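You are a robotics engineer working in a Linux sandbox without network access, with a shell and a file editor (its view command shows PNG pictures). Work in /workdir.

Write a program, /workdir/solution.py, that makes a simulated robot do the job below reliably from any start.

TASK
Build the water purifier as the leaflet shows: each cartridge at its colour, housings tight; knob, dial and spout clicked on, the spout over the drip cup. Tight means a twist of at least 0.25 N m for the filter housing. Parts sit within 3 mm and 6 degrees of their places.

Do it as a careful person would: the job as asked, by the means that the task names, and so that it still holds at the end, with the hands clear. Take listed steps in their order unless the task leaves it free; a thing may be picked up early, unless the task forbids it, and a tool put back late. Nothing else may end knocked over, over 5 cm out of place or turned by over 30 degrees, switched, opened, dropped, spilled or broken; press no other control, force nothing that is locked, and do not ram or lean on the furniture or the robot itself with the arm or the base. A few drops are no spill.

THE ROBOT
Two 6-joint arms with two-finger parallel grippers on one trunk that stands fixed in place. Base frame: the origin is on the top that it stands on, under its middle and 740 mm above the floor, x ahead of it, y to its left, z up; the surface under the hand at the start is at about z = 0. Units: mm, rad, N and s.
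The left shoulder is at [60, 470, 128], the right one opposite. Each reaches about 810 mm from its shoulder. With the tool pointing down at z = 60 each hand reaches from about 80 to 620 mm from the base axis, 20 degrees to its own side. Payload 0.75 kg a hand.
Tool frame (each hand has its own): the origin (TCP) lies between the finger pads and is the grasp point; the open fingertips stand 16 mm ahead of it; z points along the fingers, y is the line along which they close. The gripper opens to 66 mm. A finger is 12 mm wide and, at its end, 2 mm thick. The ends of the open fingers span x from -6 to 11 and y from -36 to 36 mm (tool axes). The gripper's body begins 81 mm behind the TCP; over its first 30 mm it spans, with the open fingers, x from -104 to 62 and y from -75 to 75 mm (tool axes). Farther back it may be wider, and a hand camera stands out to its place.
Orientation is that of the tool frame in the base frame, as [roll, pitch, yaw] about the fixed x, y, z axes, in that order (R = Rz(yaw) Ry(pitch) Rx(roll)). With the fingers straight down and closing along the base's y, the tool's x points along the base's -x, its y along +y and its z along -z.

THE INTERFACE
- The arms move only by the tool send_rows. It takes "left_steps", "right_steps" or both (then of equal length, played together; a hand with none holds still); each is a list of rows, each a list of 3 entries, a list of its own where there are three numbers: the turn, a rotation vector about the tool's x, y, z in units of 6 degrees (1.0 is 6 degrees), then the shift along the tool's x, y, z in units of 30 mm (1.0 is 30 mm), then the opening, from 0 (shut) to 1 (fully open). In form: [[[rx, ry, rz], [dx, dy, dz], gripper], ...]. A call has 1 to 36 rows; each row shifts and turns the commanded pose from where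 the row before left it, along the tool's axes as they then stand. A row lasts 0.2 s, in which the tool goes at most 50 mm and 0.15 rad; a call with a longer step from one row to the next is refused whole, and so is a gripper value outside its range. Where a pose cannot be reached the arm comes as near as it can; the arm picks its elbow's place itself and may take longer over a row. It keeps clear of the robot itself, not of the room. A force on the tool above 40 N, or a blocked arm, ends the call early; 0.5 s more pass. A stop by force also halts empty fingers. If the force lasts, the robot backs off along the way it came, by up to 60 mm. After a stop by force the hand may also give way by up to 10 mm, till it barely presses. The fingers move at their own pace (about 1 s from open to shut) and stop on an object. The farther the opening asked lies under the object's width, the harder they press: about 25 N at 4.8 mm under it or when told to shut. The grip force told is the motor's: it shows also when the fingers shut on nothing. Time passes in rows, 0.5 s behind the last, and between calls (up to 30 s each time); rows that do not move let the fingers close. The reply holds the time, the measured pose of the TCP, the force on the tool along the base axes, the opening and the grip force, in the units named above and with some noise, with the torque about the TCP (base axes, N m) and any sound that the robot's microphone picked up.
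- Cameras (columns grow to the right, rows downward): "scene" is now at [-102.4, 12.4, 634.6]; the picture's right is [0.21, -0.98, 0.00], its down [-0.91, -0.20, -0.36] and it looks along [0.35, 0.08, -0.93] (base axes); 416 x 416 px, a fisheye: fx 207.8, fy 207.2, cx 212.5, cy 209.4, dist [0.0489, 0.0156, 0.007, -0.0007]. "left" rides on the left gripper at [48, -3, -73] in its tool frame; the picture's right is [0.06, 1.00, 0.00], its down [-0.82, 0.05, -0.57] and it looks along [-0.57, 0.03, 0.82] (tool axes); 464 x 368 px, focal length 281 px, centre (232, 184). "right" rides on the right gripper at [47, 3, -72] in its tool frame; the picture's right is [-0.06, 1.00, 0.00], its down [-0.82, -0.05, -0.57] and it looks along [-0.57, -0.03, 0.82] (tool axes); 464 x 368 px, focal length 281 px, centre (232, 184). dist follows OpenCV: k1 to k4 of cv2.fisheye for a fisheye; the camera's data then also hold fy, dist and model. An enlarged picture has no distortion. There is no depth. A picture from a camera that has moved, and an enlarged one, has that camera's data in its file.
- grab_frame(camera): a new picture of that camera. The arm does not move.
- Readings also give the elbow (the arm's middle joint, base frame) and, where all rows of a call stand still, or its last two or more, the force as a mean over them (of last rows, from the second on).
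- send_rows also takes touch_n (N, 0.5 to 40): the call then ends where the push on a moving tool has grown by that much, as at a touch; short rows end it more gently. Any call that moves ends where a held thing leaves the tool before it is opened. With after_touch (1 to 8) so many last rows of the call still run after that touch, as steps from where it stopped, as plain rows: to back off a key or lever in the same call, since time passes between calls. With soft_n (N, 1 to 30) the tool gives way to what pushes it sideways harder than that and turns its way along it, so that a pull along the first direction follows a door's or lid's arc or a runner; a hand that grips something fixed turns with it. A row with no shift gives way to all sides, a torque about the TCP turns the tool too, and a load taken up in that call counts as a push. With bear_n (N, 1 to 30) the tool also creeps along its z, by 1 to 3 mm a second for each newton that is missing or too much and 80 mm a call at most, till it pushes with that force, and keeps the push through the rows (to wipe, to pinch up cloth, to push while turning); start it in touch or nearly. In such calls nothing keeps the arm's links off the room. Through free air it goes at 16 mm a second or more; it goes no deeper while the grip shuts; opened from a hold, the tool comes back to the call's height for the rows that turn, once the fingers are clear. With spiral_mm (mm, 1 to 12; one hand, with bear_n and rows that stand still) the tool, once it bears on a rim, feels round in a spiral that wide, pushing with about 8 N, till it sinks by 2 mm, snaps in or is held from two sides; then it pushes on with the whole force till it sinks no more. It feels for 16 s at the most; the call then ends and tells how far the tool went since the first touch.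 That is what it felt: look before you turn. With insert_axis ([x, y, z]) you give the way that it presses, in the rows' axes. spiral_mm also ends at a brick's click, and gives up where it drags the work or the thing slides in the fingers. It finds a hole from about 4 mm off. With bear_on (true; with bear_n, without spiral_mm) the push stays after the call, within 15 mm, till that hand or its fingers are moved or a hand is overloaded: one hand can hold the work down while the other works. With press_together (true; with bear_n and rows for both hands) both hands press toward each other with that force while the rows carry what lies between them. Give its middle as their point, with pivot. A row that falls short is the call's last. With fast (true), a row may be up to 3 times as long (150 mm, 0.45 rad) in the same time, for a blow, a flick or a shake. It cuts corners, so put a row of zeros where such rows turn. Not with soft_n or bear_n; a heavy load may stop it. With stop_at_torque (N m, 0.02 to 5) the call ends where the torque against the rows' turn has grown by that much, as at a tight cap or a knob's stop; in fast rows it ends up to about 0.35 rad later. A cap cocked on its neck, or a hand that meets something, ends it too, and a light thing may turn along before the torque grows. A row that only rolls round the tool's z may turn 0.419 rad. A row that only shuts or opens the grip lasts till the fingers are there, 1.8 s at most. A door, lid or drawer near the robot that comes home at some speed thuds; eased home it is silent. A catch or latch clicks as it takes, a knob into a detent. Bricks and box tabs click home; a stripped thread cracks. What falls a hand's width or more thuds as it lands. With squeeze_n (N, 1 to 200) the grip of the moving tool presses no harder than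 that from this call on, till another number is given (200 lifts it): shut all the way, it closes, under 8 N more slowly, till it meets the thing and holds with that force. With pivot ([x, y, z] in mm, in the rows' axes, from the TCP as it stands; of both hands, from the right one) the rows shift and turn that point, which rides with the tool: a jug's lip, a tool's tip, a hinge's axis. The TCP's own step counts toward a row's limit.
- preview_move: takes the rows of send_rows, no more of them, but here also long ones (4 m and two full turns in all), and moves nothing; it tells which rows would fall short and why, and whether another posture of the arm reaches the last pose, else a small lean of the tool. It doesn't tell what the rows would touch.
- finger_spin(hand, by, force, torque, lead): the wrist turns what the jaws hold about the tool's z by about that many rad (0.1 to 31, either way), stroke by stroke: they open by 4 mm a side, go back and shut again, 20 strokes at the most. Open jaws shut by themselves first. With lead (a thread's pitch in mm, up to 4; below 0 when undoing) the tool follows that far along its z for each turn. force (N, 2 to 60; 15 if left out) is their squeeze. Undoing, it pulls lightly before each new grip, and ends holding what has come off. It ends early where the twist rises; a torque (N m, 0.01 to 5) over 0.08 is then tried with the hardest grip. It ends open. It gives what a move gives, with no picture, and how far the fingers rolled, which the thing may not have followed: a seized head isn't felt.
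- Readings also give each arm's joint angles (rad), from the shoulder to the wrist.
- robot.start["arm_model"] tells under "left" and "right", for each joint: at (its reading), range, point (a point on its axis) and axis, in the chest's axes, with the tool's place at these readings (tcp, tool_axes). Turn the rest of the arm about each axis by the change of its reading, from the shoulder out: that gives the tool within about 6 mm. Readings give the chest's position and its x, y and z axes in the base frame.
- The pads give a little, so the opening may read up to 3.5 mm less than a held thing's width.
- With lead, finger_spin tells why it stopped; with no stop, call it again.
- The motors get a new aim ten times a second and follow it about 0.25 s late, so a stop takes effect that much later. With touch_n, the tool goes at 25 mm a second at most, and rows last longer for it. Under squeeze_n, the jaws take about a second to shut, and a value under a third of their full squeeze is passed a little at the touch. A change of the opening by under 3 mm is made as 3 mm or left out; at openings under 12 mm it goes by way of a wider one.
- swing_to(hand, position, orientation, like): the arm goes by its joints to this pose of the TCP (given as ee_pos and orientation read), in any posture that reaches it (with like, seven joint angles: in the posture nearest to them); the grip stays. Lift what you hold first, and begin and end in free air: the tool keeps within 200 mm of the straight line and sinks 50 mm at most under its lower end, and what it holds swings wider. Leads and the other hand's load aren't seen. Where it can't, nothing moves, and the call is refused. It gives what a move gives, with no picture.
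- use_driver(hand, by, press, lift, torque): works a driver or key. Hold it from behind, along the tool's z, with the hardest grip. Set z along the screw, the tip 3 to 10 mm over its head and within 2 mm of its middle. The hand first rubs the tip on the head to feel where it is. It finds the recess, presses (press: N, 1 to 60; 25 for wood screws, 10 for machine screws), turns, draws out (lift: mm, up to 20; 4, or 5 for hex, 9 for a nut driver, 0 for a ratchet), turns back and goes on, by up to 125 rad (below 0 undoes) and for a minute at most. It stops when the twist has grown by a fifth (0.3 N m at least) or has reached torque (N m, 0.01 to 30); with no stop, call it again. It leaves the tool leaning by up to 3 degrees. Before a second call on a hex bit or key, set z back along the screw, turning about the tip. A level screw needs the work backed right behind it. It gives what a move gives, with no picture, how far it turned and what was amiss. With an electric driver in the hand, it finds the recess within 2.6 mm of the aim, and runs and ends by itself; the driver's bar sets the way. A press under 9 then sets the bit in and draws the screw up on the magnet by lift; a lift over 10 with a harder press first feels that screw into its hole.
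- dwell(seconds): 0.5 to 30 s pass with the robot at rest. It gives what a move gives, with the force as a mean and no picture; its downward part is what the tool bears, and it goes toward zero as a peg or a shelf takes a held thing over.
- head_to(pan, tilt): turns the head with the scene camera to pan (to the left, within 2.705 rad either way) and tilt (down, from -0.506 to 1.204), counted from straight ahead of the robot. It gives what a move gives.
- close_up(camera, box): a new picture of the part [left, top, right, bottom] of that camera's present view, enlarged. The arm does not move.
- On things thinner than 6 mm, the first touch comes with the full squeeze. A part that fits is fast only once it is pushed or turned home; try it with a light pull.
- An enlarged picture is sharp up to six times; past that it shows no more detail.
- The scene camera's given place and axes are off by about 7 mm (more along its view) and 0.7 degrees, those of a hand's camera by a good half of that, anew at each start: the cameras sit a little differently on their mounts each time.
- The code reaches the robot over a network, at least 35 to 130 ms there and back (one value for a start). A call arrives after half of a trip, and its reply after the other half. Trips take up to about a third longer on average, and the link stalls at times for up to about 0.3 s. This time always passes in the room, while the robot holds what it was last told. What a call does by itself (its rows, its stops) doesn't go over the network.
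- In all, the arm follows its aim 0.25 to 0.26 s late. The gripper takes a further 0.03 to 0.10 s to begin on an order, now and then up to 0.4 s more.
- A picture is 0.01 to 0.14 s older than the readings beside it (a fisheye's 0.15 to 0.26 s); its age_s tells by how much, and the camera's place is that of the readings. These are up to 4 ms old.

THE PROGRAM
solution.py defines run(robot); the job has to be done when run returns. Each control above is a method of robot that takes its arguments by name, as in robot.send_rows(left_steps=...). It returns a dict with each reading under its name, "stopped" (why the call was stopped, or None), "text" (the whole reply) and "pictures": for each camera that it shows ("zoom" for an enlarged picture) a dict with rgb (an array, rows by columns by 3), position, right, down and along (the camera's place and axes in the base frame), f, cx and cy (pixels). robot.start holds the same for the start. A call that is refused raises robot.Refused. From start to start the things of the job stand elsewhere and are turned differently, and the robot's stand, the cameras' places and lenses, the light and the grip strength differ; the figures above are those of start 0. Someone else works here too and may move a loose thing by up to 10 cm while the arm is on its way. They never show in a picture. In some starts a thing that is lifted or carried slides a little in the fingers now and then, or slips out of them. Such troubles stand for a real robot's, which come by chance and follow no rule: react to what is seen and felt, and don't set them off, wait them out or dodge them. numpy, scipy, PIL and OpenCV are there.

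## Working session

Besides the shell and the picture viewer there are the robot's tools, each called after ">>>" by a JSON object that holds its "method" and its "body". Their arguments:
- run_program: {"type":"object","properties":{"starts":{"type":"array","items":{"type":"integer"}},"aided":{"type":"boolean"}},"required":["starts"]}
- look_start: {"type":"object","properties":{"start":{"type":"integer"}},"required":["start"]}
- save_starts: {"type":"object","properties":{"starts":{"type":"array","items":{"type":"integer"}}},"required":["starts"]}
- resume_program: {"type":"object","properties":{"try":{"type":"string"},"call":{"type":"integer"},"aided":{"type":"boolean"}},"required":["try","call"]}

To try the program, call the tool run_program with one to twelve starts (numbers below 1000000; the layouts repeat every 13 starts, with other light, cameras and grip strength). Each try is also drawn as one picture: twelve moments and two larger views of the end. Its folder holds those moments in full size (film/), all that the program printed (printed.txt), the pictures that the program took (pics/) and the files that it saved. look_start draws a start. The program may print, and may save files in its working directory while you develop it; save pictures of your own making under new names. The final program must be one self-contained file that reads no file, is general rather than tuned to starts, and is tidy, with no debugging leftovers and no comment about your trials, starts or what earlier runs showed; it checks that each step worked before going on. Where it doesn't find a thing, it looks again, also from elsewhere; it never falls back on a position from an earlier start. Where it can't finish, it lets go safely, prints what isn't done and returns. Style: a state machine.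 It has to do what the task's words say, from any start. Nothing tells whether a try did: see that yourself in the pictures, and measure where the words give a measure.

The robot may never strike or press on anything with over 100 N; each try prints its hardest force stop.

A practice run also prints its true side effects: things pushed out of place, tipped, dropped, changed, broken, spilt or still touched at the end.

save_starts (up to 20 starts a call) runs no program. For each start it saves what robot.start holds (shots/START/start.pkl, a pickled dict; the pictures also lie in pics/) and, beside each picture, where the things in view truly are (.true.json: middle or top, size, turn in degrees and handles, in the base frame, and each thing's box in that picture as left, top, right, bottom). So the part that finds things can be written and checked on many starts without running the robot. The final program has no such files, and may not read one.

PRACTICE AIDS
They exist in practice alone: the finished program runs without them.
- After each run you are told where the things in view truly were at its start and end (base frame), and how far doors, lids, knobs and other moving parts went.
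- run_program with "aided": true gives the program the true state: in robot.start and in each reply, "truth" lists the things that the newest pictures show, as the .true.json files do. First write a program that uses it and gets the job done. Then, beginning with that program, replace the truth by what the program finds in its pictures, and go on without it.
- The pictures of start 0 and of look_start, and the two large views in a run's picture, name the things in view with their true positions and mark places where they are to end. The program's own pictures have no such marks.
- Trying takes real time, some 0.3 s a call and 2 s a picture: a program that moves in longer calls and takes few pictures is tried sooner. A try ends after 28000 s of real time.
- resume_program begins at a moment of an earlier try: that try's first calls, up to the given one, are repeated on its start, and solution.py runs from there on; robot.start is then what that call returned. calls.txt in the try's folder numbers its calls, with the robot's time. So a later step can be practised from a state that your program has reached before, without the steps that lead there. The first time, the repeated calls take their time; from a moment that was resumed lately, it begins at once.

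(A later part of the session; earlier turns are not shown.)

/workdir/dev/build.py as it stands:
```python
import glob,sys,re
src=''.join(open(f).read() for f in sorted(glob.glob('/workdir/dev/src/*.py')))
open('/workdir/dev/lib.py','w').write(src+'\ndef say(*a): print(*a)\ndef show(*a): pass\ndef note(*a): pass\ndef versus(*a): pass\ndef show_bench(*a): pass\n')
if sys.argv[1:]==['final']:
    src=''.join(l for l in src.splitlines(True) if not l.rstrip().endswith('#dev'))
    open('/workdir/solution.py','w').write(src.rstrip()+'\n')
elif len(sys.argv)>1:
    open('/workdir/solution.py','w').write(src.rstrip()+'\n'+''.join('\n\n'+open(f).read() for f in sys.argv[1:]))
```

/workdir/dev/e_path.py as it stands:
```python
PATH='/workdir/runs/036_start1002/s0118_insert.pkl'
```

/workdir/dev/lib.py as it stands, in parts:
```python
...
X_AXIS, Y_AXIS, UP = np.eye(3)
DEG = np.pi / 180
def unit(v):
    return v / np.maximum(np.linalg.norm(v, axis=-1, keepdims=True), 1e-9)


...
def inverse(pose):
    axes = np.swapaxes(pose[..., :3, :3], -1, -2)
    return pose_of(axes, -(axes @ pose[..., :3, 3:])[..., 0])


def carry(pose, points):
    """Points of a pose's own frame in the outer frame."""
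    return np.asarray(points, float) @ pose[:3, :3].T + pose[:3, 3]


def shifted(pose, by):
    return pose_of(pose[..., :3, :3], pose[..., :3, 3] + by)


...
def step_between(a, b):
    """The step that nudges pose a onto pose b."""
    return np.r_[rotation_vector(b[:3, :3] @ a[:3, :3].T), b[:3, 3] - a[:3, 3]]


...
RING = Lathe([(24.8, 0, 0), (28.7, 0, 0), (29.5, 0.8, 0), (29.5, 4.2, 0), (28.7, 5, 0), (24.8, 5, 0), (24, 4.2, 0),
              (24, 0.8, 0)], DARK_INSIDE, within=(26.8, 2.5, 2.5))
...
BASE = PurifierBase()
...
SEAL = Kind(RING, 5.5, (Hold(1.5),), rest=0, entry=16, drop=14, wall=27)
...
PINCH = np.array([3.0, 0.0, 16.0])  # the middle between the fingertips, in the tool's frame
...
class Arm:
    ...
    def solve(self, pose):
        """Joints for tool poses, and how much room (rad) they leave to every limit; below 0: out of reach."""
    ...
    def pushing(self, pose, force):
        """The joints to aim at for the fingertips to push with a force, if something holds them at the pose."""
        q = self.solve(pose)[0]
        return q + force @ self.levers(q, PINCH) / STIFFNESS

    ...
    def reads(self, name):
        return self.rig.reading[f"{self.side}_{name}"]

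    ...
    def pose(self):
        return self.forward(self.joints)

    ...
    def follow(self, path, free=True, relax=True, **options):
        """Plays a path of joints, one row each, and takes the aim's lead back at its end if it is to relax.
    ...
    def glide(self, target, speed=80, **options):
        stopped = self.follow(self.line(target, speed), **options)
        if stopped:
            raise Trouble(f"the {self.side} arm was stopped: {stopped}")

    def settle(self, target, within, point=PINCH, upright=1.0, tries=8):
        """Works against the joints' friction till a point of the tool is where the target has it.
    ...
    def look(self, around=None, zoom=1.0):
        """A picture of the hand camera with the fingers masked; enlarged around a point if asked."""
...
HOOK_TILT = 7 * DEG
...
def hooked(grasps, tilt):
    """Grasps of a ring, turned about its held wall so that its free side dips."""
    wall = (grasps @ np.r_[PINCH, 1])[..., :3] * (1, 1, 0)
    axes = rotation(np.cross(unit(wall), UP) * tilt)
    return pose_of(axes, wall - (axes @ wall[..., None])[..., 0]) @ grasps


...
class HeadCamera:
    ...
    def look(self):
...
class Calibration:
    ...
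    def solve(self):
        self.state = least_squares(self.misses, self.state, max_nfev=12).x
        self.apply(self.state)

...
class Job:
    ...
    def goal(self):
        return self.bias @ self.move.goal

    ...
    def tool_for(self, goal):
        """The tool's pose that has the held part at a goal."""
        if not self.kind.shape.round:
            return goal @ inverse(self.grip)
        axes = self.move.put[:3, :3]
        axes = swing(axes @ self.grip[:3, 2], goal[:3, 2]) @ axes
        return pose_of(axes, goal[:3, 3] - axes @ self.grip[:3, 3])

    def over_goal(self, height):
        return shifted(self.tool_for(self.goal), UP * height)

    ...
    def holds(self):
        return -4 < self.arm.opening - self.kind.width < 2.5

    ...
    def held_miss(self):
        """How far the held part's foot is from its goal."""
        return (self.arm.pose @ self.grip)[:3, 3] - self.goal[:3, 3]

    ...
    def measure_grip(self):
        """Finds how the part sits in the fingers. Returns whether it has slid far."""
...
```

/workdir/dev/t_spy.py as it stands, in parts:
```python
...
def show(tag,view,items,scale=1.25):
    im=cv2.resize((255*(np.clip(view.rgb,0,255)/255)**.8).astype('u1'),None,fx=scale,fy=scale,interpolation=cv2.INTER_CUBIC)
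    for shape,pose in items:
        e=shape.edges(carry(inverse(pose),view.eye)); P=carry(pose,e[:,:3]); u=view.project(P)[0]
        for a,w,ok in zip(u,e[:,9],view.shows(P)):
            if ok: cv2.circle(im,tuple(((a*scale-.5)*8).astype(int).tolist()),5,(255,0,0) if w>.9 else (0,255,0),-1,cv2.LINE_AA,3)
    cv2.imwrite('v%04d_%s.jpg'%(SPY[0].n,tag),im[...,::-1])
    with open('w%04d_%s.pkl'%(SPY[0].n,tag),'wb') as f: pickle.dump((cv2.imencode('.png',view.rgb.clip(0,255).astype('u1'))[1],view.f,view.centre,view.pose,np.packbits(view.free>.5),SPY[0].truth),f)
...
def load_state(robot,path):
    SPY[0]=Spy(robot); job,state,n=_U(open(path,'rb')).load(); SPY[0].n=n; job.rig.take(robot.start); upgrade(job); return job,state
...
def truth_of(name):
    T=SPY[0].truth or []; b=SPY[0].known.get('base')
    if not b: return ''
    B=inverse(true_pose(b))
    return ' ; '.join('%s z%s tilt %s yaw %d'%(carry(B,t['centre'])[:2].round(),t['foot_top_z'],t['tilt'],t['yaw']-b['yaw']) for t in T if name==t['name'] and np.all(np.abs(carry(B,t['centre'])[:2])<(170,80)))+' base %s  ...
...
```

```bash
cd /workdir/runs/039_start44; grep -v 'search\|^left\|^right\|^--\|^head\|seek' log.txt | cut -c1-185 | head -90
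```

```text
base [398.78 -46.22  -3.7 ] -102.50742171712982 0.8870754974677225 1.000000000001401
misses [0.14 0.53 0.68 1.12 1.13 0.69 1.23 0.71 0.88 0.7  0.46 1.19 1.01 1.55 1.42 1.26 1.08]
PLAN sealing ring 1 left merit 1.06 seat leans 8 8 from [356.93 353.65  13.95] truth [-1.1 -2.5 -0.5  0.   0. ]
sight sealing ring 1 found 0.97/0.97 vis 0.89 [-0.02  0.26 -0.    1.13  1.29 -0.84] truth [-0.  -1.2 -1.4  0.3  0. ]
grasp err 0.9 opening 5.1 force 33.3 shift [-0.28 -0.03 -0.05]
grip 0.98/0.98 vis 0.53 [-0.04 -0.01  1.42 -1.96 -0.65  0.21] opening 5.1 truth [-0.1 -1.4 -0.6  0.5  0. ] before [-2.2  0.3 -0.7  0.5  0. ]
base found 0.99 vis 0.24 [ 0.05  0.04  0.07 -0.26 -0.48  0.41] sd [0.09 0.09 0.2 ]
grip 0.98/0.98 vis 0.53 [-0.02 -0.1   0.38 -0.44  0.03 -0.35] opening 5.1 truth [ 0.2 -1.1 -0.1  0.1  0. ] before [-0.2 -0.8 -0.5  0.1  0. ]
   ! 84 stopped in row 23 (left hand): the held thing left the tool; the commanded pose is now the measured one []
hook 19.434876640498707 [-16.79 -10.7   12.74] [-4.5, 4.8, -1.9] side [-0.71 -0.71  0.  ]
eased [-16.17 -11.29  12.03] [6.8, -8.3, 0.6]
TROUBLE hook_ring the sealing ring 1 is not in the fingers
BENCH off [('sealing ring 1', None)]
PLAN sealing ring 1 left merit 1.06 seat leans 8 8 from [357.77 264.19  13.93] truth [-0.  -2.  -0.6  0.   0. ]
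sight sealing ring 1 found 0.96/0.96 vis 0.91 [ 0.02  0.22 -0.    0.43  0.71 -0.58] truth [ 0.4 -1.3 -1.1  0.2  0. ]
grasp err 0.9 opening 4.7 force 33.0 shift [ 0.04 -0.25  0.29]
grip 0.99/0.99 vis 0.53 [-0.95  0.46  0.14 -2.67 -0.89  0.56] opening 4.7 truth [ 0.  -1.1 -0.1  0.9  1. ] before [-1.5  1.3 -0.4  0.3  1. ]
base found 0.91 vis 0.25 [ 0.03  0.04  0.05  0.01 -0.86  0.43] sd [0.09 0.1  0.2 ]
grip 0.89/0.89 vis 0.54 [ 0.21 -0.55  0.27 -0.29  0.32 -0.15] opening 4.7 truth [ 0.3 -1.4 -0.5  0.9  1. ] before [-0.2 -1.3 -0.6  0.3  1. ]
   ! 118 stopped in row 20 (left hand): the held thing left the tool; the commanded pose is now the measured one []
hook 20.617627441401595 [-16.49 -12.65   7.18] [4.4, -5.0, 0.2] side [-0.71 -0.71  0.  ]
eased [-16.08 -12.9    7.18] [5.2, -5.9, 1.1]
TROUBLE hook_ring the sealing ring 1 is not in the fingers
BENCH off [('sealing ring 1', None), ('sealing ring 2', None)]
PLAN sealing ring 1 left merit 1.06 seat leans 8 8 from [358.32 174.71  13.98] truth [-0.2 -1.5 -0.5  0.   0. ]
sight sealing ring 1 found 0.95/0.95 vis 0.94 [ 0.09  0.1   0.    0.27  0.24 -0.09] truth [ 0.1 -1.2 -0.6  0.2  0. ]
grasp err 0.4 opening 5.1 force 33.4 shift [ 0.91 -1.53  1.06]
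grip 0.97/0.97 vis 0.54 [-0.7  -0.33  0.51 -1.1  -0.91 -0.47] opening 5.1 truth [-0.5 -1.   0.8  1.3  2. ] before [-0.6  0.5 -0.1  0.7  2. ]
base found 0.82 vis 0.25 [-0.   -0.    0.11  0.56 -1.23  0.37] sd [0.09 0.1  0.22]
grip 0.86/0.86 vis 0.53 [-0.69  0.43  1.05 -0.87  0.21  0.9 ] opening 5.1 truth [ 0.3 -0.7  0.   0.6  1. ] before [-0.8  0.1  0.4  0.5  1. ]
hook 19.423339736887545 [-16.1  -11.32   7.69] [-1.8, 2.0, -0.8] side [-0.71 -0.7   0.  ]
eased [-15.5  -12.3    7.69] [5.6, -6.8, 2.5]
TROUBLE hook_ring the sealing ring 1 has not caught on its head
grip 0.21/0.21 vis 0.31 [ 0.95  0.26 -0.83  0.6   0.36 -0.69] opening 4.7 truth [-10.9 -10.5  -3.6   3.8  24. ] before [-10.5 -11.5  -3.7   2.7  24. ]
grip 0.24/0.24 vis 0.54 [-5.44 25.73 -1.3   5.28 -0.87 -5.69] opening 5.1 truth [  1.4   7.  -10.4  26.4  46. ] before [  5.3   2.2 -17.7   0.1  46. ]
down to -2 [ 1.88 -0.76  2.28] [-2.3, 1.6, 1.8]
down to -2 [ 1.78 -0.61  2.29] [-3.0, 2.1, 1.5]
sight sealing ring 1 found 0.98/0.98 vis 0.93 [ 0.11  0.32 -0.02  2.26  5.69 -0.65] truth [-0.2 -1.1 -1.2  0.3  0. ]
TRUTH sealing ring 1 [-130.    2.] z[24.0, 52.0] tilt 20 yaw -13 ; [-116.   34.] z[28.0, 44.0] tilt 11 yaw -15 base [401.0, -55.0, 28.0] -103.0
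BENCH off [('sealing ring 2', None), ('sealing ring 3', None)]
PLAN sealing ring 1 left merit 1.04 seat leans 8 8 from [472.26 165.69  -0.65] truth [-0.2 -1.1 -1.2  0.3  0. ]
sight sealing ring 1 found 0.97/0.97 vis 0.93 [ 0.11  0.03 -0.01  0.34 -0.56  0.3 ] truth [ 0.2 -1.7 -0.9  0.4  0. ]
grasp err 1.0 opening 5.1 force 33.1 shift [0.33 0.9  0.  ]
grip 1.00/1.00 vis 0.56 [ 0.21 -0.18 -1.47 -1.65  0.35  0.49] opening 5.1 truth [ 0.1 -1.8 -0.   0.5  0. ] before [-2.1 -0.8  0.1  0.5  0. ]
base found 0.72 vis 0.17 [ 0.02  0.01 -0.03  0.53 -1.25  0.51] sd [0.07 0.21 0.32]
grip 0.76/0.76 vis 0.56 [ 0.09 -0.32 -0.53 -0.53  0.28  0.47] opening 5.1 truth [ 0.6 -2.  -0.5  0.6  1. ] before [-0.1 -1.6 -0.2  0.3  1. ]
hook 16.66070677912145 [12.93 10.5  13.37] [4.7, -5.6, 3.2] side [0.77 0.64 0.  ]
eased [12.95 10.2  14.77] [-3.2, 2.8, -0.6]
TROUBLE hook_ring the sealing ring 1 has not caught on its head
grip 0.71/0.71 vis 0.45 [ 6.19  8.47 -0.98  1.87 -0.2  -0.61] opening 5.1 truth [ 0.2 -1.8 -1.1  9.2  8. ] before [ 1.4 -2.9 -4.2  2.5  8. ]
grip 1.00/1.00 vis 0.53 [-0.59 -0.69 -0.18 -0.01 -0.45  0.  ] opening 5.1 truth [ 0.3 -1.1 -0.8  0.8  1. ] before [ 0.6 -0.7 -0.5  0.1  1. ]
down to -2 [-0.13  0.06 -0.56] [0.2, 0.5, -1.1]
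sight sealing ring 1 found 0.97/0.97 vis 0.93 [ 0.16  0.34 -0.01  0.44  0.26 -0.51] truth [ 0.  -1.5 -1.   0.4  0. ]
TRUTH sealing ring 1 [-134.    3.] z[23.0, 52.0] tilt 19 yaw -11 ; [-115.   35.] z[26.0, 31.0] tilt 0 yaw -15 base [401.0, -55.0, 28.0] -103.0
BENCH off [('sealing ring 2', None), ('sealing ring 3', None)]
PLAN sealing ring 1 left merit 1.04 seat leans 8 8 from [470.44 160.26  -0.51] truth [ 0.  -1.5 -1.   0.4  0. ]
sight sealing ring 1 found 0.97/0.97 vis 0.94 [ 0.07 -0.02 -0.01 -0.04  0.06 -0.2 ] truth [-0.  -1.5 -1.2  0.4  0. ]
grasp err 0.6 opening 5.1 force 33.0 shift [-0.11 -0.45  0.08]
grip 1.00/1.00 vis 0.55 [ 0.4  -0.11 -0.97 -1.29  0.55  0.06] opening 5.1 truth [ 0.2 -1.4 -0.5  1.   1. ] before [-1.5 -0.9 -0.9  1.   1. ]
base found 0.77 vis 0.17 [ 0.    0.02  0.09  0.02 -0.6   0.32] sd [0.07 0.21 0.31]
grip 0.74/0.74 vis 0.56 [-0.23 -0.92 -0.31 -0.39  0.35  0.33] opening 5.1 truth [ 0.3 -1.8 -1.4  1.4  1. ] before [-0.3 -1.5 -1.   0.5  1. ]
hook 16.623427027284844 [11.87 11.79 13.38] [-5.7, 4.1, 0.3] side [0.78 0.62 0.  ]
eased [11.98 12.   17.4 ] [-8.4, 7.8, -1.7]
TROUBLE hook_ring the sealing ring 1 has not caught on its head
grip 0.73/0.73 vis 0.48 [ 4.84  7.48 -1.73  1.25 -0.99 -0.23] opening 5.1 truth [ 0.3 -1.2 -0.5  8.2  8. ] before [ 1.3 -1.  -2.8  2.5  8. ]
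grip 1.00/1.00 vis 0.53 [-0.3   0.26  0.5   0.29  0.3   0.07] opening 5.1 truth [ 0.2 -1.7 -1.1  0.4  1. ] before [ 0.4 -2.2 -0.8  0.1  1. ]
down to -2 [-1.12 -0.37 -0.79] [-0.8, 2.0, 1.4]
sight sealing ring 1 found 0.97/0.97 vis 0.92 [ 0.14  0.31 -0.01 -1.09 -0.14 -0.6 ] truth [ 0.5 -1.9 -1.1  0.3  0. ]
TRUTH sealing ring 1 [-142.    7.] z[22.0, 53.0] tilt 19 yaw -8 ; [-115.   35.] z[26.0, 31.0] tilt 0 yaw -15 base [401.0, -55.0, 28.0] -103.0
BENCH off [('sealing ring 2', array([ 3.7, -0.6, -9.5,  0. , 19. ])), ('sealing ring 3', None)]
PLAN sealing ring 1 left merit 1.04 seat leans 8 8 from [468.91 159.86  -0.6 ] truth [ 0.5 -1.9 -1.1  0.3  0. ]
sight sealing ring 1 found 0.97/0.97 vis 0.95 [ 0.12  0.03 -0.01  0.07 -0.06  0.03] truth [ 0.5 -2.  -1.1  0.4  0. ]
grasp err 0.6 opening 5.1 force 32.9 shift [-0.43 -0.3  -1.28]
grip 1.00/1.00 vis 0.55 [ 0.02 -0.2  -0.95 -1.38  0.45 -1.33] opening 5.1 truth [ 0.9 -1.6 -0.2  0.8  1. ] before [-0.8 -1.1 -1.7  1.1  1. ]
base found 0.83 vis 0.16 [ 0.02  0.03  0.07 -0.39 -0.74  0.39] sd [0.07 0.22 0.31]
grip 0.73/0.73 vis 0.54 [-0.32 -0.61 -0.46 -0.51  0.1   0.29] opening 5.1 truth [ 0.1 -1.6 -0.5  0.7  0. ] before [-0.4 -1.  -0.2  0.1  0. ]
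hook 16.96079108575415 [12.96 10.95 14.62] [1.4, -3.0, 3.2] side [0.77 0.63 0.  ]
eased [13.26 10.42 14.71] [6.0, -4.7, 1.2]
TROUBLE hook_ring the sealing ring 1 has not caught on its head
grip 0.71/0.71 vis 0.45 [ 5.39  6.55  0.24  0.56 -0.47 -0.65] opening 5.1 truth [-0.  -1.8 -0.3  6.6  7. ] before [ 0.7 -2.2 -3.3  2.5  7. ]
grip 1.00/1.00 vis 0.52 [-0.92  0.47  0.22 -0.    0.06  0.34] opening 5.1 truth [-0.3 -2.  -0.7  0.8  1. ] before [-0.4 -2.   0.   0.2  1. ]
down to -2 [ 0.97 -0.31  0.36] [0.0, -0.2, 0.7]
down to -2 [ 1.23 -0.92  0.3 ] [1.0, 0.4, 0.3]
sight sealing ring 1 found 0.97/0.97 vis 0.98 [ 0.11  0.3  -0.01  1.54 -0.51 -0.76] truth [ 0.  -1.3 -1.3  0.3  0. ]
TRUTH sealing ring 1 [-167.   15.] z[-1.0, 50.0] tilt 53 yaw -2 ; [-115.   35.] z[26.0, 31.0] tilt 0 yaw -15 base [401.0, -55.0, 28.0] -103.0
BENCH off [('sealing ring 2', None), ('sealing ring 3', None)]
PLAN sealing ring 1 left merit 1.04 seat leans 8 8 from [471.54 179.49  -0.76] truth [ 0.  -1.3 -1.3  0.3  0. ]
sight sealing ring 1 found 0.98/0.98 vis 0.93 [-0.03  0.05 -0.   -0.41  0.23  0.18] truth [-0.4 -1.1 -1.1  0.4  0. ]
grasp err 0.6 opening 5.1 force 32.9 shift [-0.55  0.94 -1.09]
grip 1.00/1.00 vis 0.53 [-0.52  0.15  0.65 -1.6  -1.1  -1.02] opening 5.1 truth [-0.1 -1.6 -0.5  0.7  1. ] before [-0.7  0.3 -2.   0.4  1. ]
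```

```bash
cd /workdir/runs; ls 039_start44/*hook_ring.pkl; cat ../dev/e_path.py; ls ../dev/e[0-9]*.py | tr '\n' ' '; grep -h '^hook' 039_start4*/log.txt 029*/log.txt 028*/log.txt | cut -c1-150; grep -n '^7[5-9] \|^8[0-5] ' 039_start44/texts.txt | cut -c1-250
```

```text
039_start44/s0081_hook_ring.pkl
039_start44/s0113_hook_ring.pkl
039_start44/s0148_hook_ring.pkl
039_start44/s0197_hook_ring.pkl
039_start44/s0236_hook_ring.pkl
039_start44/s0282_hook_ring.pkl
039_start44/s0325_hook_ring.pkl
PATH='/workdir/runs/036_start1002/s0118_insert.pkl'
../dev/e1.py ../dev/e2.py ../dev/e3.py ../dev/e4.py ../dev/e5.py ../dev/e6.py hook 0.7110048038560738 [-0.46  0.65 13.57] [2.3, -3.5, 4.5] side [-0.88  0.47  0.  ]
hook 0.3893447640381733 [ 0.52  0.38 11.77] [-0.5, -5.4, -0.5] side [0.01 1.   0.  ]
hook 1.0375445007366417 [-0.73 -0.83 14.05] [3.0, 1.6, 5.4] side [-0.88 -0.48  0.  ]
hook 19.434876640498707 [-16.79 -10.7   12.74] [-4.5, 4.8, -1.9] side [-0.71 -0.71  0.  ]
hook 20.617627441401595 [-16.49 -12.65   7.18] [4.4, -5.0, 0.2] side [-0.71 -0.71  0.  ]
hook 19.423339736887545 [-16.1  -11.32   7.69] [-1.8, 2.0, -0.8] side [-0.71 -0.7   0.  ]
hook 16.66070677912145 [12.93 10.5  13.37] [4.7, -5.6, 3.2] side [0.77 0.64 0.  ]
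hook 16.623427027284844 [11.87 11.79 13.38] [-5.7, 4.1, 0.3] side [0.78 0.62 0.  ]
hook 16.96079108575415 [12.96 10.95 14.62] [1.4, -3.0, 3.2] side [0.77 0.63 0.  ]
hook 0.26076952278409027 [ 0.41 -0.77 13.44] [-0.6, 4.8, -0.4] side [-0.7  -0.71  0.  ]
hook 0.7313170472072692 [ 1.05 -0.4  12.95] [3.7, -12.3, 3.5] side [0.88 0.48 0.  ]
hook 0.392619372402269 [-0.31 -0.25 13.  ] [3.7, 4.5, -0.7] side [-0.88 -0.48  0.  ]
hook [-0.94 -0.01  0.01] [1.3, 3.0, 0.4]
hook [ 1.05 -1.74 -0.09] [-1.5, -3.7, -1.2]
hook [ 2.25 -0.63  3.21] [-0.2, -2.2, 3.2]
hook [0.71 0.74 0.62] [-0.3, 3.6, -1.5]
hook [0.71 1.74 0.11] [-3.1, 13.6, -1.8]
hook [1.07 1.4  2.77] [-2.1, 8.4, 1.0]
hook [-0.66  0.2  -1.81] [-1.0, 4.2, -2.2]
hook [ 3.46 -1.11  1.56] [2.0, -3.4, 1.0]
hook [ 1.86 -1.21  1.35] [4.0, -5.8, 4.6]
hook [0.25 0.28 0.94] [-1.4, 0.8, -0.1]
hook [-1.53 -1.28 -0.85] [-0.8, 0.5, -0.2]
hook [-0.75 -0.95  1.44] [-2.2, 1.4, 0.8]
hook [-0.4  -0.75 -0.39] [1.9, -2.1, -0.3]
hook [ 1.85  0.43 -0.6 ] [3.7, -6.1, 0.3]
hook [1.92 0.38 2.84] [2.7, -2.5, 1.8]
hook [0.93 0.18 1.15] [-5.4, 9.1, -2.0]
hook [ 2.4  -0.38 -1.37] [5.5, -8.7, 1.6]
hook [ 1.77 -1.67  2.92] [1.5, -2.6, 0.7]
hook [ 0.14  1.44 -0.02] [-0.7, 4.3, -1.1]
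hook [ 0.09 -1.96 -0.91] [2.1, -5.1, -0.9]
hook [ 0.17 -1.15  2.63] [1.3, -2.7, 3.7]
hook [-0.06 -0.41  1.1 ] [-0.7, 0.1, 0.3]
hook [2.39 0.62 0.2 ] [0.7, 0.0, -0.1]
hook [1.55 0.52 3.08] [-1.8, 6.4, -0.2]
hook [0.34 0.88 0.69] [-1.0, 2.1, -1.5]
hook [-1.37 -0.78  1.  ] [-2.9, 2.6, -2.3]
hook [-0.61 -1.    2.21] [-1.3, -0.1, 2.7]
hook [1.09 0.04 2.43] [2.8, -2.8, -0.3]
hook [0.53 2.06 1.99] [-3.9, 4.0, -1.8]
hook [1.78 0.51 1.84] [0.8, -1.4, -0.3]
hook [-0.05 -0.8  -2.17] [7.0, -8.9, 3.6]
hook [ 1.02  1.15 -1.8 ] [-4.3, 5.6, -1.5]
hook [1.98 0.21 2.25] [1.2, -0.7, 0.8]
hook [-0.19 -0.11 -0.56] [1.9, 3.0, -0.8]
hook [-1.08  0.87  1.06] [-3.2, -1.2, -0.7]
hook [-0.6   1.01  2.55] [2.9, 4.1, 4.3]
hook [-0.19  0.08  0.45] [-0.2, -0.3, -1.0]
hook [2.88 0.57 1.45] [1.5, -2.6, 0.6]
hook [ 2.9  -0.95  5.09] [0.9, -3.9, 3.0]
hook [-0.33 -0.17 -1.95] [2.8, -3.4, -0.4]
hook [-1.58 -1.46 -0.06] [2.8, -5.5, 0.3]
hook [-0.84 -0.39  1.61] [0.3, -3.2, 0.8]
hook [-0.73  0.67 -1.05] [-3.2, 3.9, -3.1]
hook [-1.49 -1.28  0.33] [-0.2, -0.8, -0.2]
hook [-1.38 -0.04  1.2 ] [-1.9, 1.5, -0.7]
hook [ 0.44 -0.29  2.17] [-2.6, 3.3, -1.6]
hook [-1.84 -2.67 -0.79] [-1.1, -0.1, -1.2]
hook [-1.56 -1.96  2.09] [-2.1, 0.5, -1.4]
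hook [0.35 0.7  0.35] [1.9, -1.5, 0.3]
hook [ 1.9   0.65 -1.35] [3.4, -3.8, -0.1]
hook [1.77 0.29 1.43] [1.5, -0.9, -0.3]
hook [-0.67  0.5   0.12] [-1.6, 2.1, -1.0]
hook [-0.98 -1.72  0.36] [-1.9, 0.2, -0.5]
hook [-0.23 -0.75  0.62] [-1.9, 0.9, -1.6]
hook [-0.71  0.63 -0.21] [-2.8, 5.3, -1.9]
hook [-1.55 -0.87  0.02] [0.0, -2.8, 0.4]
hook [-0.79 -0.98  1.75] [-1.7, 1.7, 0.3]
hook [ 0.27 -0.04 -1.61] [0.5, -3.0, -1.0]
hook [-1.31 -0.86 -0.55] [1.9, -9.7, 1.1]
hook [-0.54 -0.34  2.06] [-0.7, -0.9, 0.4]
hook [ 1.56 -0.89  0.66] [-0.5, 1.0, -0.4]
hook [-1.57 -0.86 -0.85] [-2.3, 3.0, -1.9]
hook [-0.61 -1.47  1.47] [-0.1, 1.1, 0.0]
143:75 send_rows {'left_steps': 7} 160.8 left joints allow a turn about the tool's z of: [2.793, -3.142]
144:76 grab_frame {'camera': 'left'} None 
145:77 close_up {'camera': 'left', 'box': [182, 40, 449, 252]} None 
149:78 send_rows {'left_steps': 16} 165.5 left joints allow a turn about the tool's z of: [2.967, -2.967]
151:79 grab_frame {'camera': 'left'} None 
153:80 grab_frame {'camera': 'left'} None 
154:81 close_up {'camera': 'left', 'box': [181, 45, 445, 254]} None 
158:82 send_rows {'left_steps': 5} 167.9 left joints allow a turn about the tool's z of: [2.967, -3.142]
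159:83 send_rows {'left_steps': 1} 168.7 left joints allow a turn about the tool's z of: [2.967, -2.967]
160:84 send_rows {'left_steps': 23} 174.6 left joints allow a turn about the tool's z of: [2.967, -2.967]|stopped in row 23 (left hand): the held thing left the tool; the commanded pose is now the measured one
161:85 swing_to {'hand': 'left', 'position': [428.88, 20.94, 78.83], 'like': [0.84, 0.76, 0.0, 0.9, 0.12, 1.32, -0.02], 'orientation': [-3.03, 0.16, 2.3]} 175.3 
```

```bash
cd /workdir/runs; for k in 1001 1004; do echo == $k; grep -v 'search\|^left\|^right\|^--\|^head\|seek' 039_start$k/log.txt | cut -c1-185 | sed -n '3,75p' | uniq | head -70; done
```

```text
== 1001
PLAN spout collar left merit 0.69 seat leans 37 37 from [247.21 266.25  -0.03] truth [ 2.6 -0.2 -0.   0.   0. ]
sight spout collar found 0.82/0.78 vis 1.00 [ 0.21  0.33  0.01 -2.28  0.01  0.62] truth [ 0.3 -0.2  0.6  0.4  0. ]
grasp err 0.9 opening 34.2 force 32.7 shift [ 0.12  0.25 -0.1 ]
grip 0.87/0.86 vis 0.83 [-0.12  0.49 -0.17  0.04  0.82 -0.39] opening 34.2 truth [ 0.6 -0.2  0.9  0.5  0. ] before [-0.1 -0.6  0.6  0.1  0. ]
base found 0.87 vis 0.17 [-0.01 -0.   -0.23 -1.24 -1.4   1.09] sd [0.07 0.11 0.19]
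grip 0.89/0.89 vis 0.83 [-0.11  0.32  0.02  0.02 -0.97  0.47] opening 34.2 truth [-1.7 -1.   0.4  0.2  1. ] before [-2.6 -0.5  0.8  0.2  1. ]
centred 0.6 [ 0.25 -0.49 29.16]
down to 18 [ 0.82 -0.5  16.97] [-0.2, -0.6, -0.8]
down to -2 [-0.37 -3.53  5.44] [0.0, 6.2, 9.4]
   ! 78 stopped in row 2 (left hand): it sank and bears again, or is held from two sides; the commanded pose is now the measured one []
spiral stopped in row 2 (left hand): it sank and bears again, or is held from two sides; the commanded pose is now the measured one [-0.08 -1.71 -2.2 ] [-0.6, 1.8, 0.0]
sight spout collar found 0.87/0.91 vis 0.53 [ 0.21 -0.16 -0.   -0.02  1.12 -0.46] truth [-1.6 -1.3  0.6  0.3  0. ]
TRUTH spout collar [126.  36.] z[26.0, 36.0] tilt 0 yaw -98 base [273.0, 33.0, 28.0] 156.0
PLAN spout right merit 1.04 (array([140.96,  54.34]), np.float64(64.42872774373281)) leans 12 14 from [ 344.68 -152.93   11.9 ] truth [-1.8 -0.7 -0.6  3.5  4. ]
sight spout found 0.75/0.75 vis 0.54 [ 0.34  0.02 -0.73  0.59  0.45  0.18] truth [-1.1 -0.2 -0.4  3.4  4. ]
grasp err 0.5 opening 9.6 force 33.0 shift [ 0.93 -0.55  0.46]
base found 0.86 vis 0.25 [-0.22  0.13  0.07 -0.88 -0.74 -0.52] sd [0.22 0.23 0.52]
base found 0.75 vis 0.32 [-0.15  0.06 -0.16 -0.21  0.77  1.38] sd [0.35 0.32 0.28]
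grip 0.70/0.72 vis 0.59 [ 1.   -0.79  1.44  1.72  0.38  0.28] opening 9.6 truth [-1.3 -1.4 -0.9  1.1  1. ] before [-0.6 -0.2 -0.4  0.2  1. ]
centred 2.4 [ 1.02 -1.27 17.82]
down to 5 [ 0.4   3.31 10.83] [0.3, 2.0, 1.0]
down to 5 [ 0.54 -0.47  4.88] [-2.0, -8.4, -5.2]
down to 1 [1.53 3.19 3.74] [3.2, 8.3, 4.3]
down to 1 [1.53 3.39 3.34] [1.6, 5.7, 1.7]
sight spout found 0.75/0.75 vis 0.50 [ 0.03 -0.01  1.38 -2.12 -4.74  0.  ] truth [-2.7 -5.9 -0.6  5.2  5. ]
TRUTH spout [127.  -0.] z[32.0, 164.0] tilt 5 yaw 0 base [273.0, 33.0, 28.0] 156.0
PLAN spout left merit 1.21 seat leans 42 37 from [137.32  47.51  37.99] truth [-2.7 -5.9 -0.6  5.2  5. ]
sight spout found 0.86/0.89 vis 0.87 [-0.14 -0.39 -0.83  0.26  4.01  0.07] truth [-2.4 -1.9 -0.5  5.2  5. ]
grasp err 0.8 opening 9.6 force 33.1 shift [-0.29  0.24 -0.07]
base found 1.00 vis 0.03 [-0.04 -0.02 -0.12 -0.27 -1.54  0.27] sd [0.71 0.45 0.67]
base found 0.87 vis 0.18 [-0.09 -0.    0.06  1.69  0.19 -0.04] sd [0.22 0.42 0.41]
grip 0.71/0.82 vis 0.27 [ 0.39  0.28  0.37 -0.82 -0.32 -1.31] opening 9.6 truth [ 0.9 -1.7  0.4  0.6  2. ] before [-0.1 -2.8  0.1  0.   2. ]
centred 0.7 [ 0.39 -0.16 18.5 ]
down to 8 [ 0.   -5.   15.59] [0.0, 0.9, 3.2]
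down to 8 [ 0.07 -4.92 15.59] [0.2, -1.9, 5.3]
spiral None [  2.96 -12.54  11.02] [0.5, -2.6, 0.0]
down to 4 [-0.96 -3.12  9.95] [1.6, 1.2, 3.4]
down to 4 [-1.27 -3.26  9.47] [1.2, -3.9, 4.2]
   ! 168 stopped in row 2 (left hand): it sank and bears again, or is held from two sides; the commanded pose is now the measured one []
spiral stopped in row 2 (left hand): it sank and bears again, or is held from two sides; the commanded pose is now the measured one [-4.95 -1.78  2.86] [-2.1, 1.1, -2.4]
press 25 None [ -6.95 -13.05  -1.84] [0.1, 2.1, 1.2] []
   ! 172 stopped in row 6 (left hand): the force on the tool passed its limit at 44 N (the readings are from after the stop); the commanded pose is now the measured one []
press 30 stopped in row 6 (left hand): the force on the tool passed its limit at 44 N (the readings are from after the stop); the commanded pose is now the measured one [ -8.59 -16.31  
press 30 None [ -9.3  -20.56   2.53] [-0.6, 2.9, 1.3] []
TROUBLE click the spout has not clicked on
base found 0.16 vis 0.59 [-0.1  -0.01  0.05  1.56  4.17 -0.36] sd [0.27 0.75 0.35]
grip 0.69/0.77 vis 0.27 [  0.54 -19.2    0.55  -6.56   0.08 -11.27] opening 7.2 truth [ 4.2 -0.5 -1.   9.8 13. ] before [ -3.1 -16.1 -17.4   9.8  13. ]
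base found 0.00 vis 0.00 [0. 0. 0. 0. 0. 0.] sd [1.2  1.2  0.71]
base found 0.83 vis 0.32 [-0.18 -0.06 -0.22  2.63 -0.87 -0.21] sd [0.23 0.59 0.36]
grip 0.68/0.72 vis 0.23 [-0.01 -1.21 -0.28  0.33  0.23  0.74] opening 7.2 truth [ 1.1 -1.   0.2  1.1  4. ] before [ 1.7 -0.7 -0.8  0.4  4. ]
centred 0.3 [-0.21  0.2  19.16]
down to 8 [ 1.82 -0.39  8.9 ] [1.3, -2.5, 0.9]
down to 4 [ 1.05 -0.17  3.94] [-2.3, 0.1, -3.6]
   ! 200 None ['heard: snap']
   ! 201 None ['heard: pop']
press 25 None [ 0.72 -6.09  0.85] [-2.3, 3.0, 0.3] ['snap', 'pop']
   ! 202 stopped in row 7 (left hand): the force on the tool passed its limit at 40 N (the readings are from after the stop); the commanded pose is now the measured one ['heard: snap']
press 30 stopped in row 7 (left hand): the force on the tool passed its limit at 40 N (the readings are from after the stop); the commanded pose is now the measured one [ -0.38 -13.13  
sight spout found 0.58/0.61 vis 0.79 [ 0.25  0.46 -7.54 -3.64  4.37  0.18] truth [ 2.1  0.5 -0.   0.5  0. ]
TROUBLE inspect the spout does not sit right
TRUTH spout [128.   3.] z[36.0, 161.0] tilt 0 yaw 1 base [272.0, 29.0, 28.0] 158.0
PLAN spout left merit 1.16 seat leans 37 37 from [137.32  58.7   36.48] truth [ 4.3  6.9 -0.   0.5  0. ]
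sight spout found 0.72/0.72 vis 0.35 [-0.03  0.05  7.38  1.76 -3.34 -0.12] truth [ 2.6  5.6 -0.2  0.6  0. ]
PLAN spout left merit 1.13 seat leans 37 37 from [139.08  55.36  36.35] truth [ 2.6  5.6 -0.2  0.6  0. ]
sight spout found 0.80/0.82 vis 0.91 [ 0.14 -0.    5.64 -1.19 -9.92  0.01] truth [-1.3 -3.2 -0.1  0.6  0. ]
grasp err 0.5 opening 9.6 force 33.3 shift [ 0.   -0.27  0.49]
base found 0.50 vis 0.07 [-0.03 -0.03  0.2   1.89  1.05  0.27] sd [0.43 0.4  0.65]
base found 0.13 vis 0.56 [ 0.04 -0.15  0.41  0.52  0.98  1.93] sd [0.2  0.69 0.39]
grip 0.64/0.68 vis 0.29 [-0.93  3.32 -0.51 -3.1  -0.44 -3.26] opening 9.6 truth [ 4.4  9.9 -2.   2.4  6. ] before [ 2.9  6.7 -0.6  2.8  6. ]
centred 2.3 [-1.53  1.44 18.15]
== 1004
PLAN spout collar left merit 1.68 seat leans 16 16 from [482.81 299.38  -0.03] truth [-0.3  1.4 -0.   0.1  0. ]
sight spout collar found 0.89/0.91 vis 1.00 [ 0.16 -0.07  0.    0.89 -1.25  1.48] truth [0.6 0.2 1.4 0.2 0. ]
grasp err 0.2 opening 34.4 force 31.3 shift [-0.37 -0.39 -0.1 ]
grip 0.86/0.85 vis 0.83 [-0.33 -1.02 -0.13 -0.15  0.4   0.25] opening 34.4 truth [ 0.6 -0.1  0.9  0.8  0. ] before [ 0.3 -0.4  1.1  0.3  0. ]
base found 0.62 vis 0.15 [-0.03  0.05 -0.09  1.28 -0.99  1.86] sd [0.12 0.1  0.25]
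grip 0.85/0.85 vis 0.83 [-0.18 -0.43 -0.03 -0.56 -0.34  0.35] opening 34.4 truth [0.2 0.9 0.6 0.5 1. ] before [-0.3  0.7  1.1  0.2  1. ]
centred 0.3 [ 0.23 -0.16 28.86]
down to 18 [ 0.16  0.79 18.89] [-0.5, 0.9, -0.3]
down to -2 [0.73 0.25 6.07] [-2.5, 1.8, 5.1]
down to -2 [-1.34  1.14 -0.28] [-1.8, 2.2, 0.0]
sight spout collar found 0.93/0.96 vis 0.61 [-0.   -0.45  0.   -0.91  0.73 -1.44] truth [0.2 0.4 0.4 0.4 0. ]
TRUTH spout collar [127.  34.] z[26.0, 36.0] tilt 0 yaw -59 base [274.0, 54.0, 28.0] 13.0
PLAN spout right merit 0.98 seat leans 47 43 from [ 362.23 -157.12   11.93] truth [ 1.9  1.3 -0.7  3.7  4. ]
sight spout found 0.66/0.68 vis 0.95 [-0.03  0.26 -1.32  0.73 -0.08 -0.1 ] truth [ 3.1  2.  -0.6  3.4  4. ]
grasp err 0.6 opening 9.2 force 31.3 shift [ 0.63 -0.38  0.11]
base found 0.99 vis 0.04 [ 0.02  0.02  0.11 -0.43  0.09  0.18] sd [0.69 0.57 0.65]
base found 0.66 vis 0.91 [ 0.04  0.24 -0.06  0.4  -2.07  1.34] sd [0.39 0.38 0.32]
grip 0.70/0.79 vis 0.32 [ 0.45  8.95  0.42 -1.67 -0.98 -6.89] opening 8.3 truth [-3.4  0.1  0.7  8.4 10. ] before [-2.7  3.3  2.7  0.6 10. ]
TROUBLE align the spout has slid in the fingers
base found 0.67 vis 0.91 [ 0.03  0.19 -0.06  0.61 -1.67  1.35] sd [0.38 0.37 0.33]
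grip 0.72/0.81 vis 0.34 [-0.33  1.31 -0.42 -2.23 -0.98  0.27] opening 8.3 truth [-4.3 -0.7  0.5  9.8 11. ] before [-3.8  0.5  3.2  8.5 11. ]
base found 0.00 vis 0.00 [0. 0. 0. 0. 0. 0.] sd [1.2  1.2  0.71]
base found 0.77 vis 0.40 [ 0.07 -0.01 -0.24 -0.67 -0.37 -0.18] sd [0.38 0.39 0.42]
grip 0.57/0.58 vis 0.44 [-0.17 -0.7  -0.88  5.94 -0.21 -0.01] opening 8.3 truth [-3.5  4.8  2.9  1.8  1. ] before [-5.5  0.4 -0.8  1.1  1. ]
centred 1.6 [ 0.07 -0.44 14.51]
down to 5 [-0.9  -1.51  7.89] [-5.5, -6.0, -3.6]
down to 5 [-1.03  0.08  8.6 ] [-1.0, -1.1, -3.0]
spiral None [ 5.45 10.96 -1.23] [-1.3, -1.8, -2.0]
down to 1 [-0.29  0.94  6.97] [-0.9, -2.0, -1.1]
down to 1 [-1.52 -0.75  5.33] [-5.7, -10.3, -3.8]
spiral None [-1.68  0.35 -6.58] [-3.4, -4.5, -3.2]
TROUBLE insert the spout is not in the fingers
BENCH off [('spout', None)]
```

```bash
cd /workdir/dev; cat e6.py | head -30; echo "PATH='/workdir/runs/039_start44/s0081_hook_ring.pkl'" > e_path.py
cat > e7.py <<'E'
def run(robot):
    job,state=load_state(robot,PATH); self=job
    arm, tool = self.arm, self.tool_for(self.goal)
    side = unit((carry(tool, PINCH) - self.goal[:3, 3]) * (1, 1, 0))
    def at(height, beyond, tilt=HOOK_TILT):
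        tilted = tool @ self.grip @ hooked(inverse(self.grip), tilt)
        return shifted(tilted, UP * (SEAL.entry + height) - side * beyond)
    def tell(tag,target):
        v=arm.look(); held=arm.pose@self.grip
        show(tag,v,[(RING,held),(BASE,self.bias@self.bench.base)],2)
        print(tag,'miss',step_between(target@self.grip,held)/[DEG,DEG,DEG,1,1,1],'free side z',carry(held,held[:3,:3].T@-side*27)[2]-26,'held z',carry(held,held[:3,:3].T@side*27)[2]-26,arm.reads('contact_force'),truth_of('sealing ring'))
    arm.glide(at(10, 3), 30)
    arm.settle(at(10, 3), 1.0, self.grip[:3, 3], upright=0.4)
    tell('above',at(10,3))
    dip = arm.solve(at(0.5, 3))[0]
    corners = [arm.joints, dip, dip, arm.pushing(at(0.5, 0), 2.5 * side),
               arm.pushing(at(-3, 0, HOOK_TILT / 3), 2.5 * side - 2 * UP)]
    path=np.concatenate([np.linspace(a, b, 6)[1:] for a, b in zip(corners, corners[1:])])
    arm.follow(path[:10],free=False,relax=False); tell('dip',at(.5,3))
    arm.follow(path[10:12],free=False,relax=False); tell('pull1',at(.5,0))
    arm.follow(path[12:15],free=False,relax=False); tell('pull2',at(.5,0))
E
python3 build.py t_spy.py e_path.py e7.py
```

```text
def run(robot):
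    job,state=load_state(robot,PATH); arm=job.arm
    job.insert()
    for f in (12,18,25,30):
        if 'snap' in job.rig.sounds: break
        st=arm.press(f); arm.look(); say('press',f,st,job.held_miss(),arm.reads('contact_force'),job.rig.sounds,truth_of('swan-neck spout'))
    about=pose_of(place=job.goal[:3,3])
    t0=arm.pose
    for a in (4,8,12,16,20):
        st=arm.follow(arm.line(about@pose_of(turn(2,-a*DEG))@inverse(about)@t0,20),free=False); arm.look()
        say('swivel',a,st,step_between(t0,arm.pose),arm.reads('contact_force'),arm.reads('moment'),truth_of('swan-neck spout'))
    arm.set_jaw(30); arm.glide(backed(arm.pose)); arm.look(); say(truth_of('swan-neck spout'))
```

>>> {"method": "resume_program", "body": {"try": "039_start44", "call": 81, "aided": true}}

```text
start 44: the program ran to its end; ended at 177 s after 13 calls; force stops 0; side effects: pur seal2 is still touched; picture: runs/040_start44/film.png
truly, at the start (base frame, mm): purifier base middle [401.0, -55.0, 28.0], turned -103.0 degrees; sealing ring middle [362.0, 173.0, 17.0], turned -90.0 degrees; sediment cartridge middle [377.0, -386.0, 48.0], turned -158.0 degrees; sealing ring middle [362.0, 263.0, 17.0], turned -90.0 degrees; carbon cartridge middle [348.0, -519.0, 48.0], turned -57.0 degrees; sealing ring middle [361.0, 353.0, 17.0], turned -90.0 degrees; membrane cartridge middle [426.0, -316.0, 48.0], turned -80.0 degrees; spout collar middle [189.0, 72.0, 5.0], turned 56.0 degrees; drip cup middle [198.0, -135.0, 11.0], turned -42.0 degrees; drip grille middle [600.0, 370.0, 5.0], turned -138.0 degrees; filter housing middle [535.0, -316.0, 29.0], turned -65.0 degrees; filter housing middle [501.0, -413.0, 29.0], turned 177.0 degrees; filter housing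 middle [487.0, -531.0, 29.0], turned -98.0 degrees; swan-neck spout middle [326.0, -274.0, 73.0], turned -90.0 degrees; flow knob middle [205.0, -48.0, 10.0], turned 6.0 degrees; month dial middle [237.0, -250.0, 7.0], turned 8.0 degrees
truly, at the end (base frame, mm): purifier base middle [401.0, -55.0, 28.0], turned -103.0 degrees; sealing ring middle [362.0, 173.0, 17.0], turned -90.0 degrees; sediment cartridge middle [377.0, -386.0, 48.0], turned -158.0 degrees; sealing ring middle [361.0, 263.0, 17.0], turned -90.0 degrees; carbon cartridge middle [348.0, -519.0, 48.0], turned -57.0 degrees; sealing ring middle [460.0, 49.0, 43.0], turned -111.0 degrees; membrane cartridge middle [426.0, -316.0, 48.0], turned -80.0 degrees; spout collar middle [189.0, 72.0, 5.0], turned 56.0 degrees; drip cup middle [198.0, -135.0, 11.0], turned -42.0 degrees; filter housing middle [535.0, -316.0, 29.0], turned -65.0 degrees; filter housing middle [501.0, -413.0, 29.0], turned 177.0 degrees; filter housing middle [487.0, -531.0, 29.0], turned -98.0 degrees; swan-neck spout middle [326.0, -274.0, 73.0], turned -90.0 degrees; flow knob middle [205.0, -48.0, 10.0], turned 6.0 degrees; month dial middle [237.0, -250.0, 7.0], turned 8.0 degrees; leaflet middle [639.0, 12.0, 133.0], turned -87.0 degrees
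above miss [-0.09 -0.04  0.22 -0.63  0.95 -1.65] free side z 21.535399842539434 held z 21.535399842539462 [11.2, -12.2, -0.1] [-119.   35.] z[43.0, 57.0] tilt 7 yaw -7 base [401.0, -55.0, 28.0] -103.0
dip miss [ 0.22  0.18 -0.02 -1.31  1.78  1.12] free side z 14.796959208677812 held z 14.79695920867784 [-6.9, 7.2, 0.1] [-120.   34.] z[38.0, 50.0] tilt 6 yaw -8 base [401.0, -55.0, 28.0] -103.0
pull1 miss [ 0.07  0.14  0.05 -0.56 -0.5   1.  ] free side z 14.682942220872512 held z 14.68294222087254 [-5.2, 6.9, -0.3] [-116.   34.] z[38.0, 50.0] tilt 6 yaw -7 base [401.0, -55.0, 28.0] -103.0
pull2 miss [ 0.15 -0.17  0.1  -0.84 -0.48 -0.73] free side z 12.951724673333544 held z 12.951724673333572 [9.2, -2.8, -3.0] [-115.   34.] z[38.0, 48.0] tilt 4 yaw -8 base [401.0, -55.0, 28.0] -103.0
```

```bash
cd /workdir/dev; cat > e7.py <<'E'
def hook(self,err,T1,T2,pull):
    arm, tool = self.arm, self.tool_for(self.goal)
    side = unit((carry(tool, PINCH) - self.goal[:3, 3]) * (1, 1, 0))
    tool=shifted(tool,err[0]*side+err[1]*np.cross(UP,side)+err[2]*UP)
    def at(height, beyond, tilt):
        tilted = tool @ self.grip @ hooked(inverse(self.grip), tilt)
        return shifted(tilted, UP * height - side * beyond)
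    h=14+23*T1
    arm.glide(at(h+9, 4,T1), 30)
    arm.settle(at(h+9, 4,T1), 1.0, self.grip[:3, 3], upright=0.4)
    dip = arm.solve(at(h, 4,T1))[0]
    corners = [arm.joints, dip, dip, arm.pushing(at(h, 0,T1), pull * side),
               arm.pushing(at(13.5, 0, T2), pull * side - 2 * UP)]
    path=np.concatenate([np.linspace(a, b, 6)[1:] for a, b in zip(corners, corners[1:])])
    st=arm.follow(path,free=False); over=self.held_miss()@side
    arm.follow([arm.joints] * 2, free=False); arm.look()
    print(err,st,'over %.1f'%over,self.held_miss(),arm.opening,truth_of('sealing ring')[:45])
def run(robot):
    job,state=load_state(robot,PATH); self=job; arm=job.arm
    for err in ((0,0,0),(0,1.5,0),(0,-1.5,0),(0,0,1.5),(0,1.5,1.5),(0,-1.5,1.5),(2,0,0),(0,1.5,-1.5),(0,-1.5,-1.5),(0,2.5,0),(0,-2.5,0)):
        hook(job,err,13*DEG,7*DEG,2.0)
        if not job.holds(): break
        arm.glide(job.over_goal(40),30); job.measure_grip()
E
python3 build.py t_spy.py e_path.py e7.py
```

```text
(no output)
```

>>> {"method": "resume_program", "body": {"try": "039_start44", "call": 81, "aided": true}}

```text
start 44: the program crashed; ended at 194 s after 18 calls; force stops 0; side effects: none; picture: runs/041_start44/film.png
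truly, at the start (base frame, mm): purifier base middle [401.0, -55.0, 28.0], turned -103.0 degrees; sealing ring middle [362.0, 173.0, 17.0], turned -90.0 degrees; sediment cartridge middle [377.0, -386.0, 48.0], turned -158.0 degrees; sealing ring middle [362.0, 263.0, 17.0], turned -90.0 degrees; carbon cartridge middle [348.0, -519.0, 48.0], turned -57.0 degrees; sealing ring middle [361.0, 353.0, 17.0], turned -90.0 degrees; membrane cartridge middle [426.0, -316.0, 48.0], turned -80.0 degrees; spout collar middle [189.0, 72.0, 5.0], turned 56.0 degrees; drip cup middle [198.0, -135.0, 11.0], turned -42.0 degrees; drip grille middle [600.0, 370.0, 5.0], turned -138.0 degrees; filter housing middle [535.0, -316.0, 29.0], turned -65.0 degrees; filter housing middle [501.0, -413.0, 29.0], turned 177.0 degrees; filter housing middle [487.0, -531.0, 29.0], turned -98.0 degrees; swan-neck spout middle [326.0, -274.0, 73.0], turned -90.0 degrees; flow knob middle [205.0, -48.0, 10.0], turned 6.0 degrees; month dial middle [237.0, -250.0, 7.0], turned 8.0 degrees
truly, at the end (base frame, mm): purifier base middle [401.0, -55.0, 28.0], turned -103.0 degrees; sealing ring middle [362.0, 173.0, 17.0], turned -90.0 degrees; sediment cartridge middle [377.0, -386.0, 48.0], turned -158.0 degrees; sealing ring middle [361.0, 263.0, 17.0], turned -90.0 degrees; carbon cartridge middle [348.0, -519.0, 48.0], turned -57.0 degrees; sealing ring middle [459.0, 51.0, 39.0], turned -133.0 degrees; membrane cartridge middle [426.0, -316.0, 48.0], turned -80.0 degrees; spout collar middle [189.0, 72.0, 5.0], turned 56.0 degrees; drip cup middle [198.0, -135.0, 11.0], turned -42.0 degrees; filter housing middle [535.0, -316.0, 29.0], turned -65.0 degrees; filter housing middle [501.0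, -413.0, 29.0], turned 177.0 degrees; filter housing middle [487.0, -531.0, 29.0], turned -98.0 degrees; swan-neck spout middle [326.0, -274.0, 73.0], turned -90.0 degrees; flow knob middle [205.0, -48.0, 10.0], turned 6.0 degrees; month dial middle [237.0, -250.0, 7.0], turned 8.0 degrees; leaflet middle [639.0, 12.0, 133.0], turned -87.0 degrees
(0, 0, 0) None over 0.4 [-0.47 -0.5  10.9 ] 5.1 [-116.   34.] z[34.0, 46.0] tilt 6 yaw -8 bas
(0, 1.5, 0) None over 0.9 [-0.49 -1.18  9.77] 3.5 [-115.   35.] z[34.0, 45.0] tilt 5 yaw 1 base
Traceback (most recent call last):
  File "solution.py", line 2475, in run
    arm.glide(job.over_goal(40),30); job.measure_grip()
    ~~~~~~~~~^^^^^^^^^^^^^^^^^^^^^^
  File "solution.py", line 980, in glide
    raise Trouble(f"the {self.side} arm was stopped: {stopped}")
<run_path>.Trouble: the left arm was stopped: stopped in row 7 (left hand): the held thing left the tool; the commanded pose is now the measured one
```

```bash
cd /workdir/runs; for d in 028_* 029_* 039_*; do echo "== $d $(grep -c '' $d/texts.txt) $(grep '^--' $d/log.txt | tail -1)"; awk '/^PLAN/{p=$2" "$3" "$4} /^--/{s=$3} /left the tool|thud/{print "   ",p,"|",s,"|",$2, (index($0,"thud")?"thud":"")} /TROUBLE.*slid/{print "    slid",p}' $d/log.txt | head -8; done
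```

```text
== 028_start14 493 -- 295 finish 386 real 596
    sealing ring 1 | bring | 259 thud
    sealing ring 1 | bring | bring 
== 028_start15 543 -- 314 finish 396 real 611
    sealing ring 3 | withdraw | 146 thud
    sealing ring 3 | withdraw | withdraw 
    sealing ring 3 | bring | 311 thud
    sealing ring 3 | bring | bring 
== 028_start17 390 -- 213 finish 292 real 460
== 028_start22 372 -- 209 finish 282 real 447
== 029_start27 1571 -- 970 finish 1505 real 2241
    slid drip grille left
    slid drip grille left
    slid drip grille left
    slid drip grille left
    slid drip grille left
    slid drip grille left
    slid drip grille left
    slid drip grille left
== 029_start28 398 -- 228 finish 366 real 533
== 029_start29 854 -- 495 finish 717 real 1203
    slid filter housing 2
    filter housing 2 | bring | 491 
    filter housing 2 | bring | bring 
== 029_start30 1060 -- 628 finish 966 real 1532
    sealing ring 3 | bring | 196 
    sealing ring 3 | bring | bring 
== 029_start35 345 -- 189 finish 331 real 543
    sealing ring 1 | bring | 71 
    sealing ring 1 | bring | bring 
    sealing ring 1 | withdraw | 104 thud
    sealing ring 1 | withdraw | 105 thud
    sealing ring 1 | withdraw | withdraw 
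    sealing ring 1 | retreat | 106 thud
== 039_start1001 782 -- 404 finish 943 real 1024
== 039_start1002 309 -- 168 finish 283 real 164
== 039_start1003 244 -- 126 finish 238 real 106
== 039_start1004 622 -- 301 finish 847 real 979
    slid spout right merit
== 039_start40 378 -- 204 finish 211 real 389
== 039_start42 365 -- 195 finish 194 real 395
== 039_start44 973 -- 535 finish 798 real 784
    sealing ring 1 | hook_ring | 84 
    sealing ring 1 | hook_ring | 118 
== 039_start47 365 -- 196 finish 200 real 406
```

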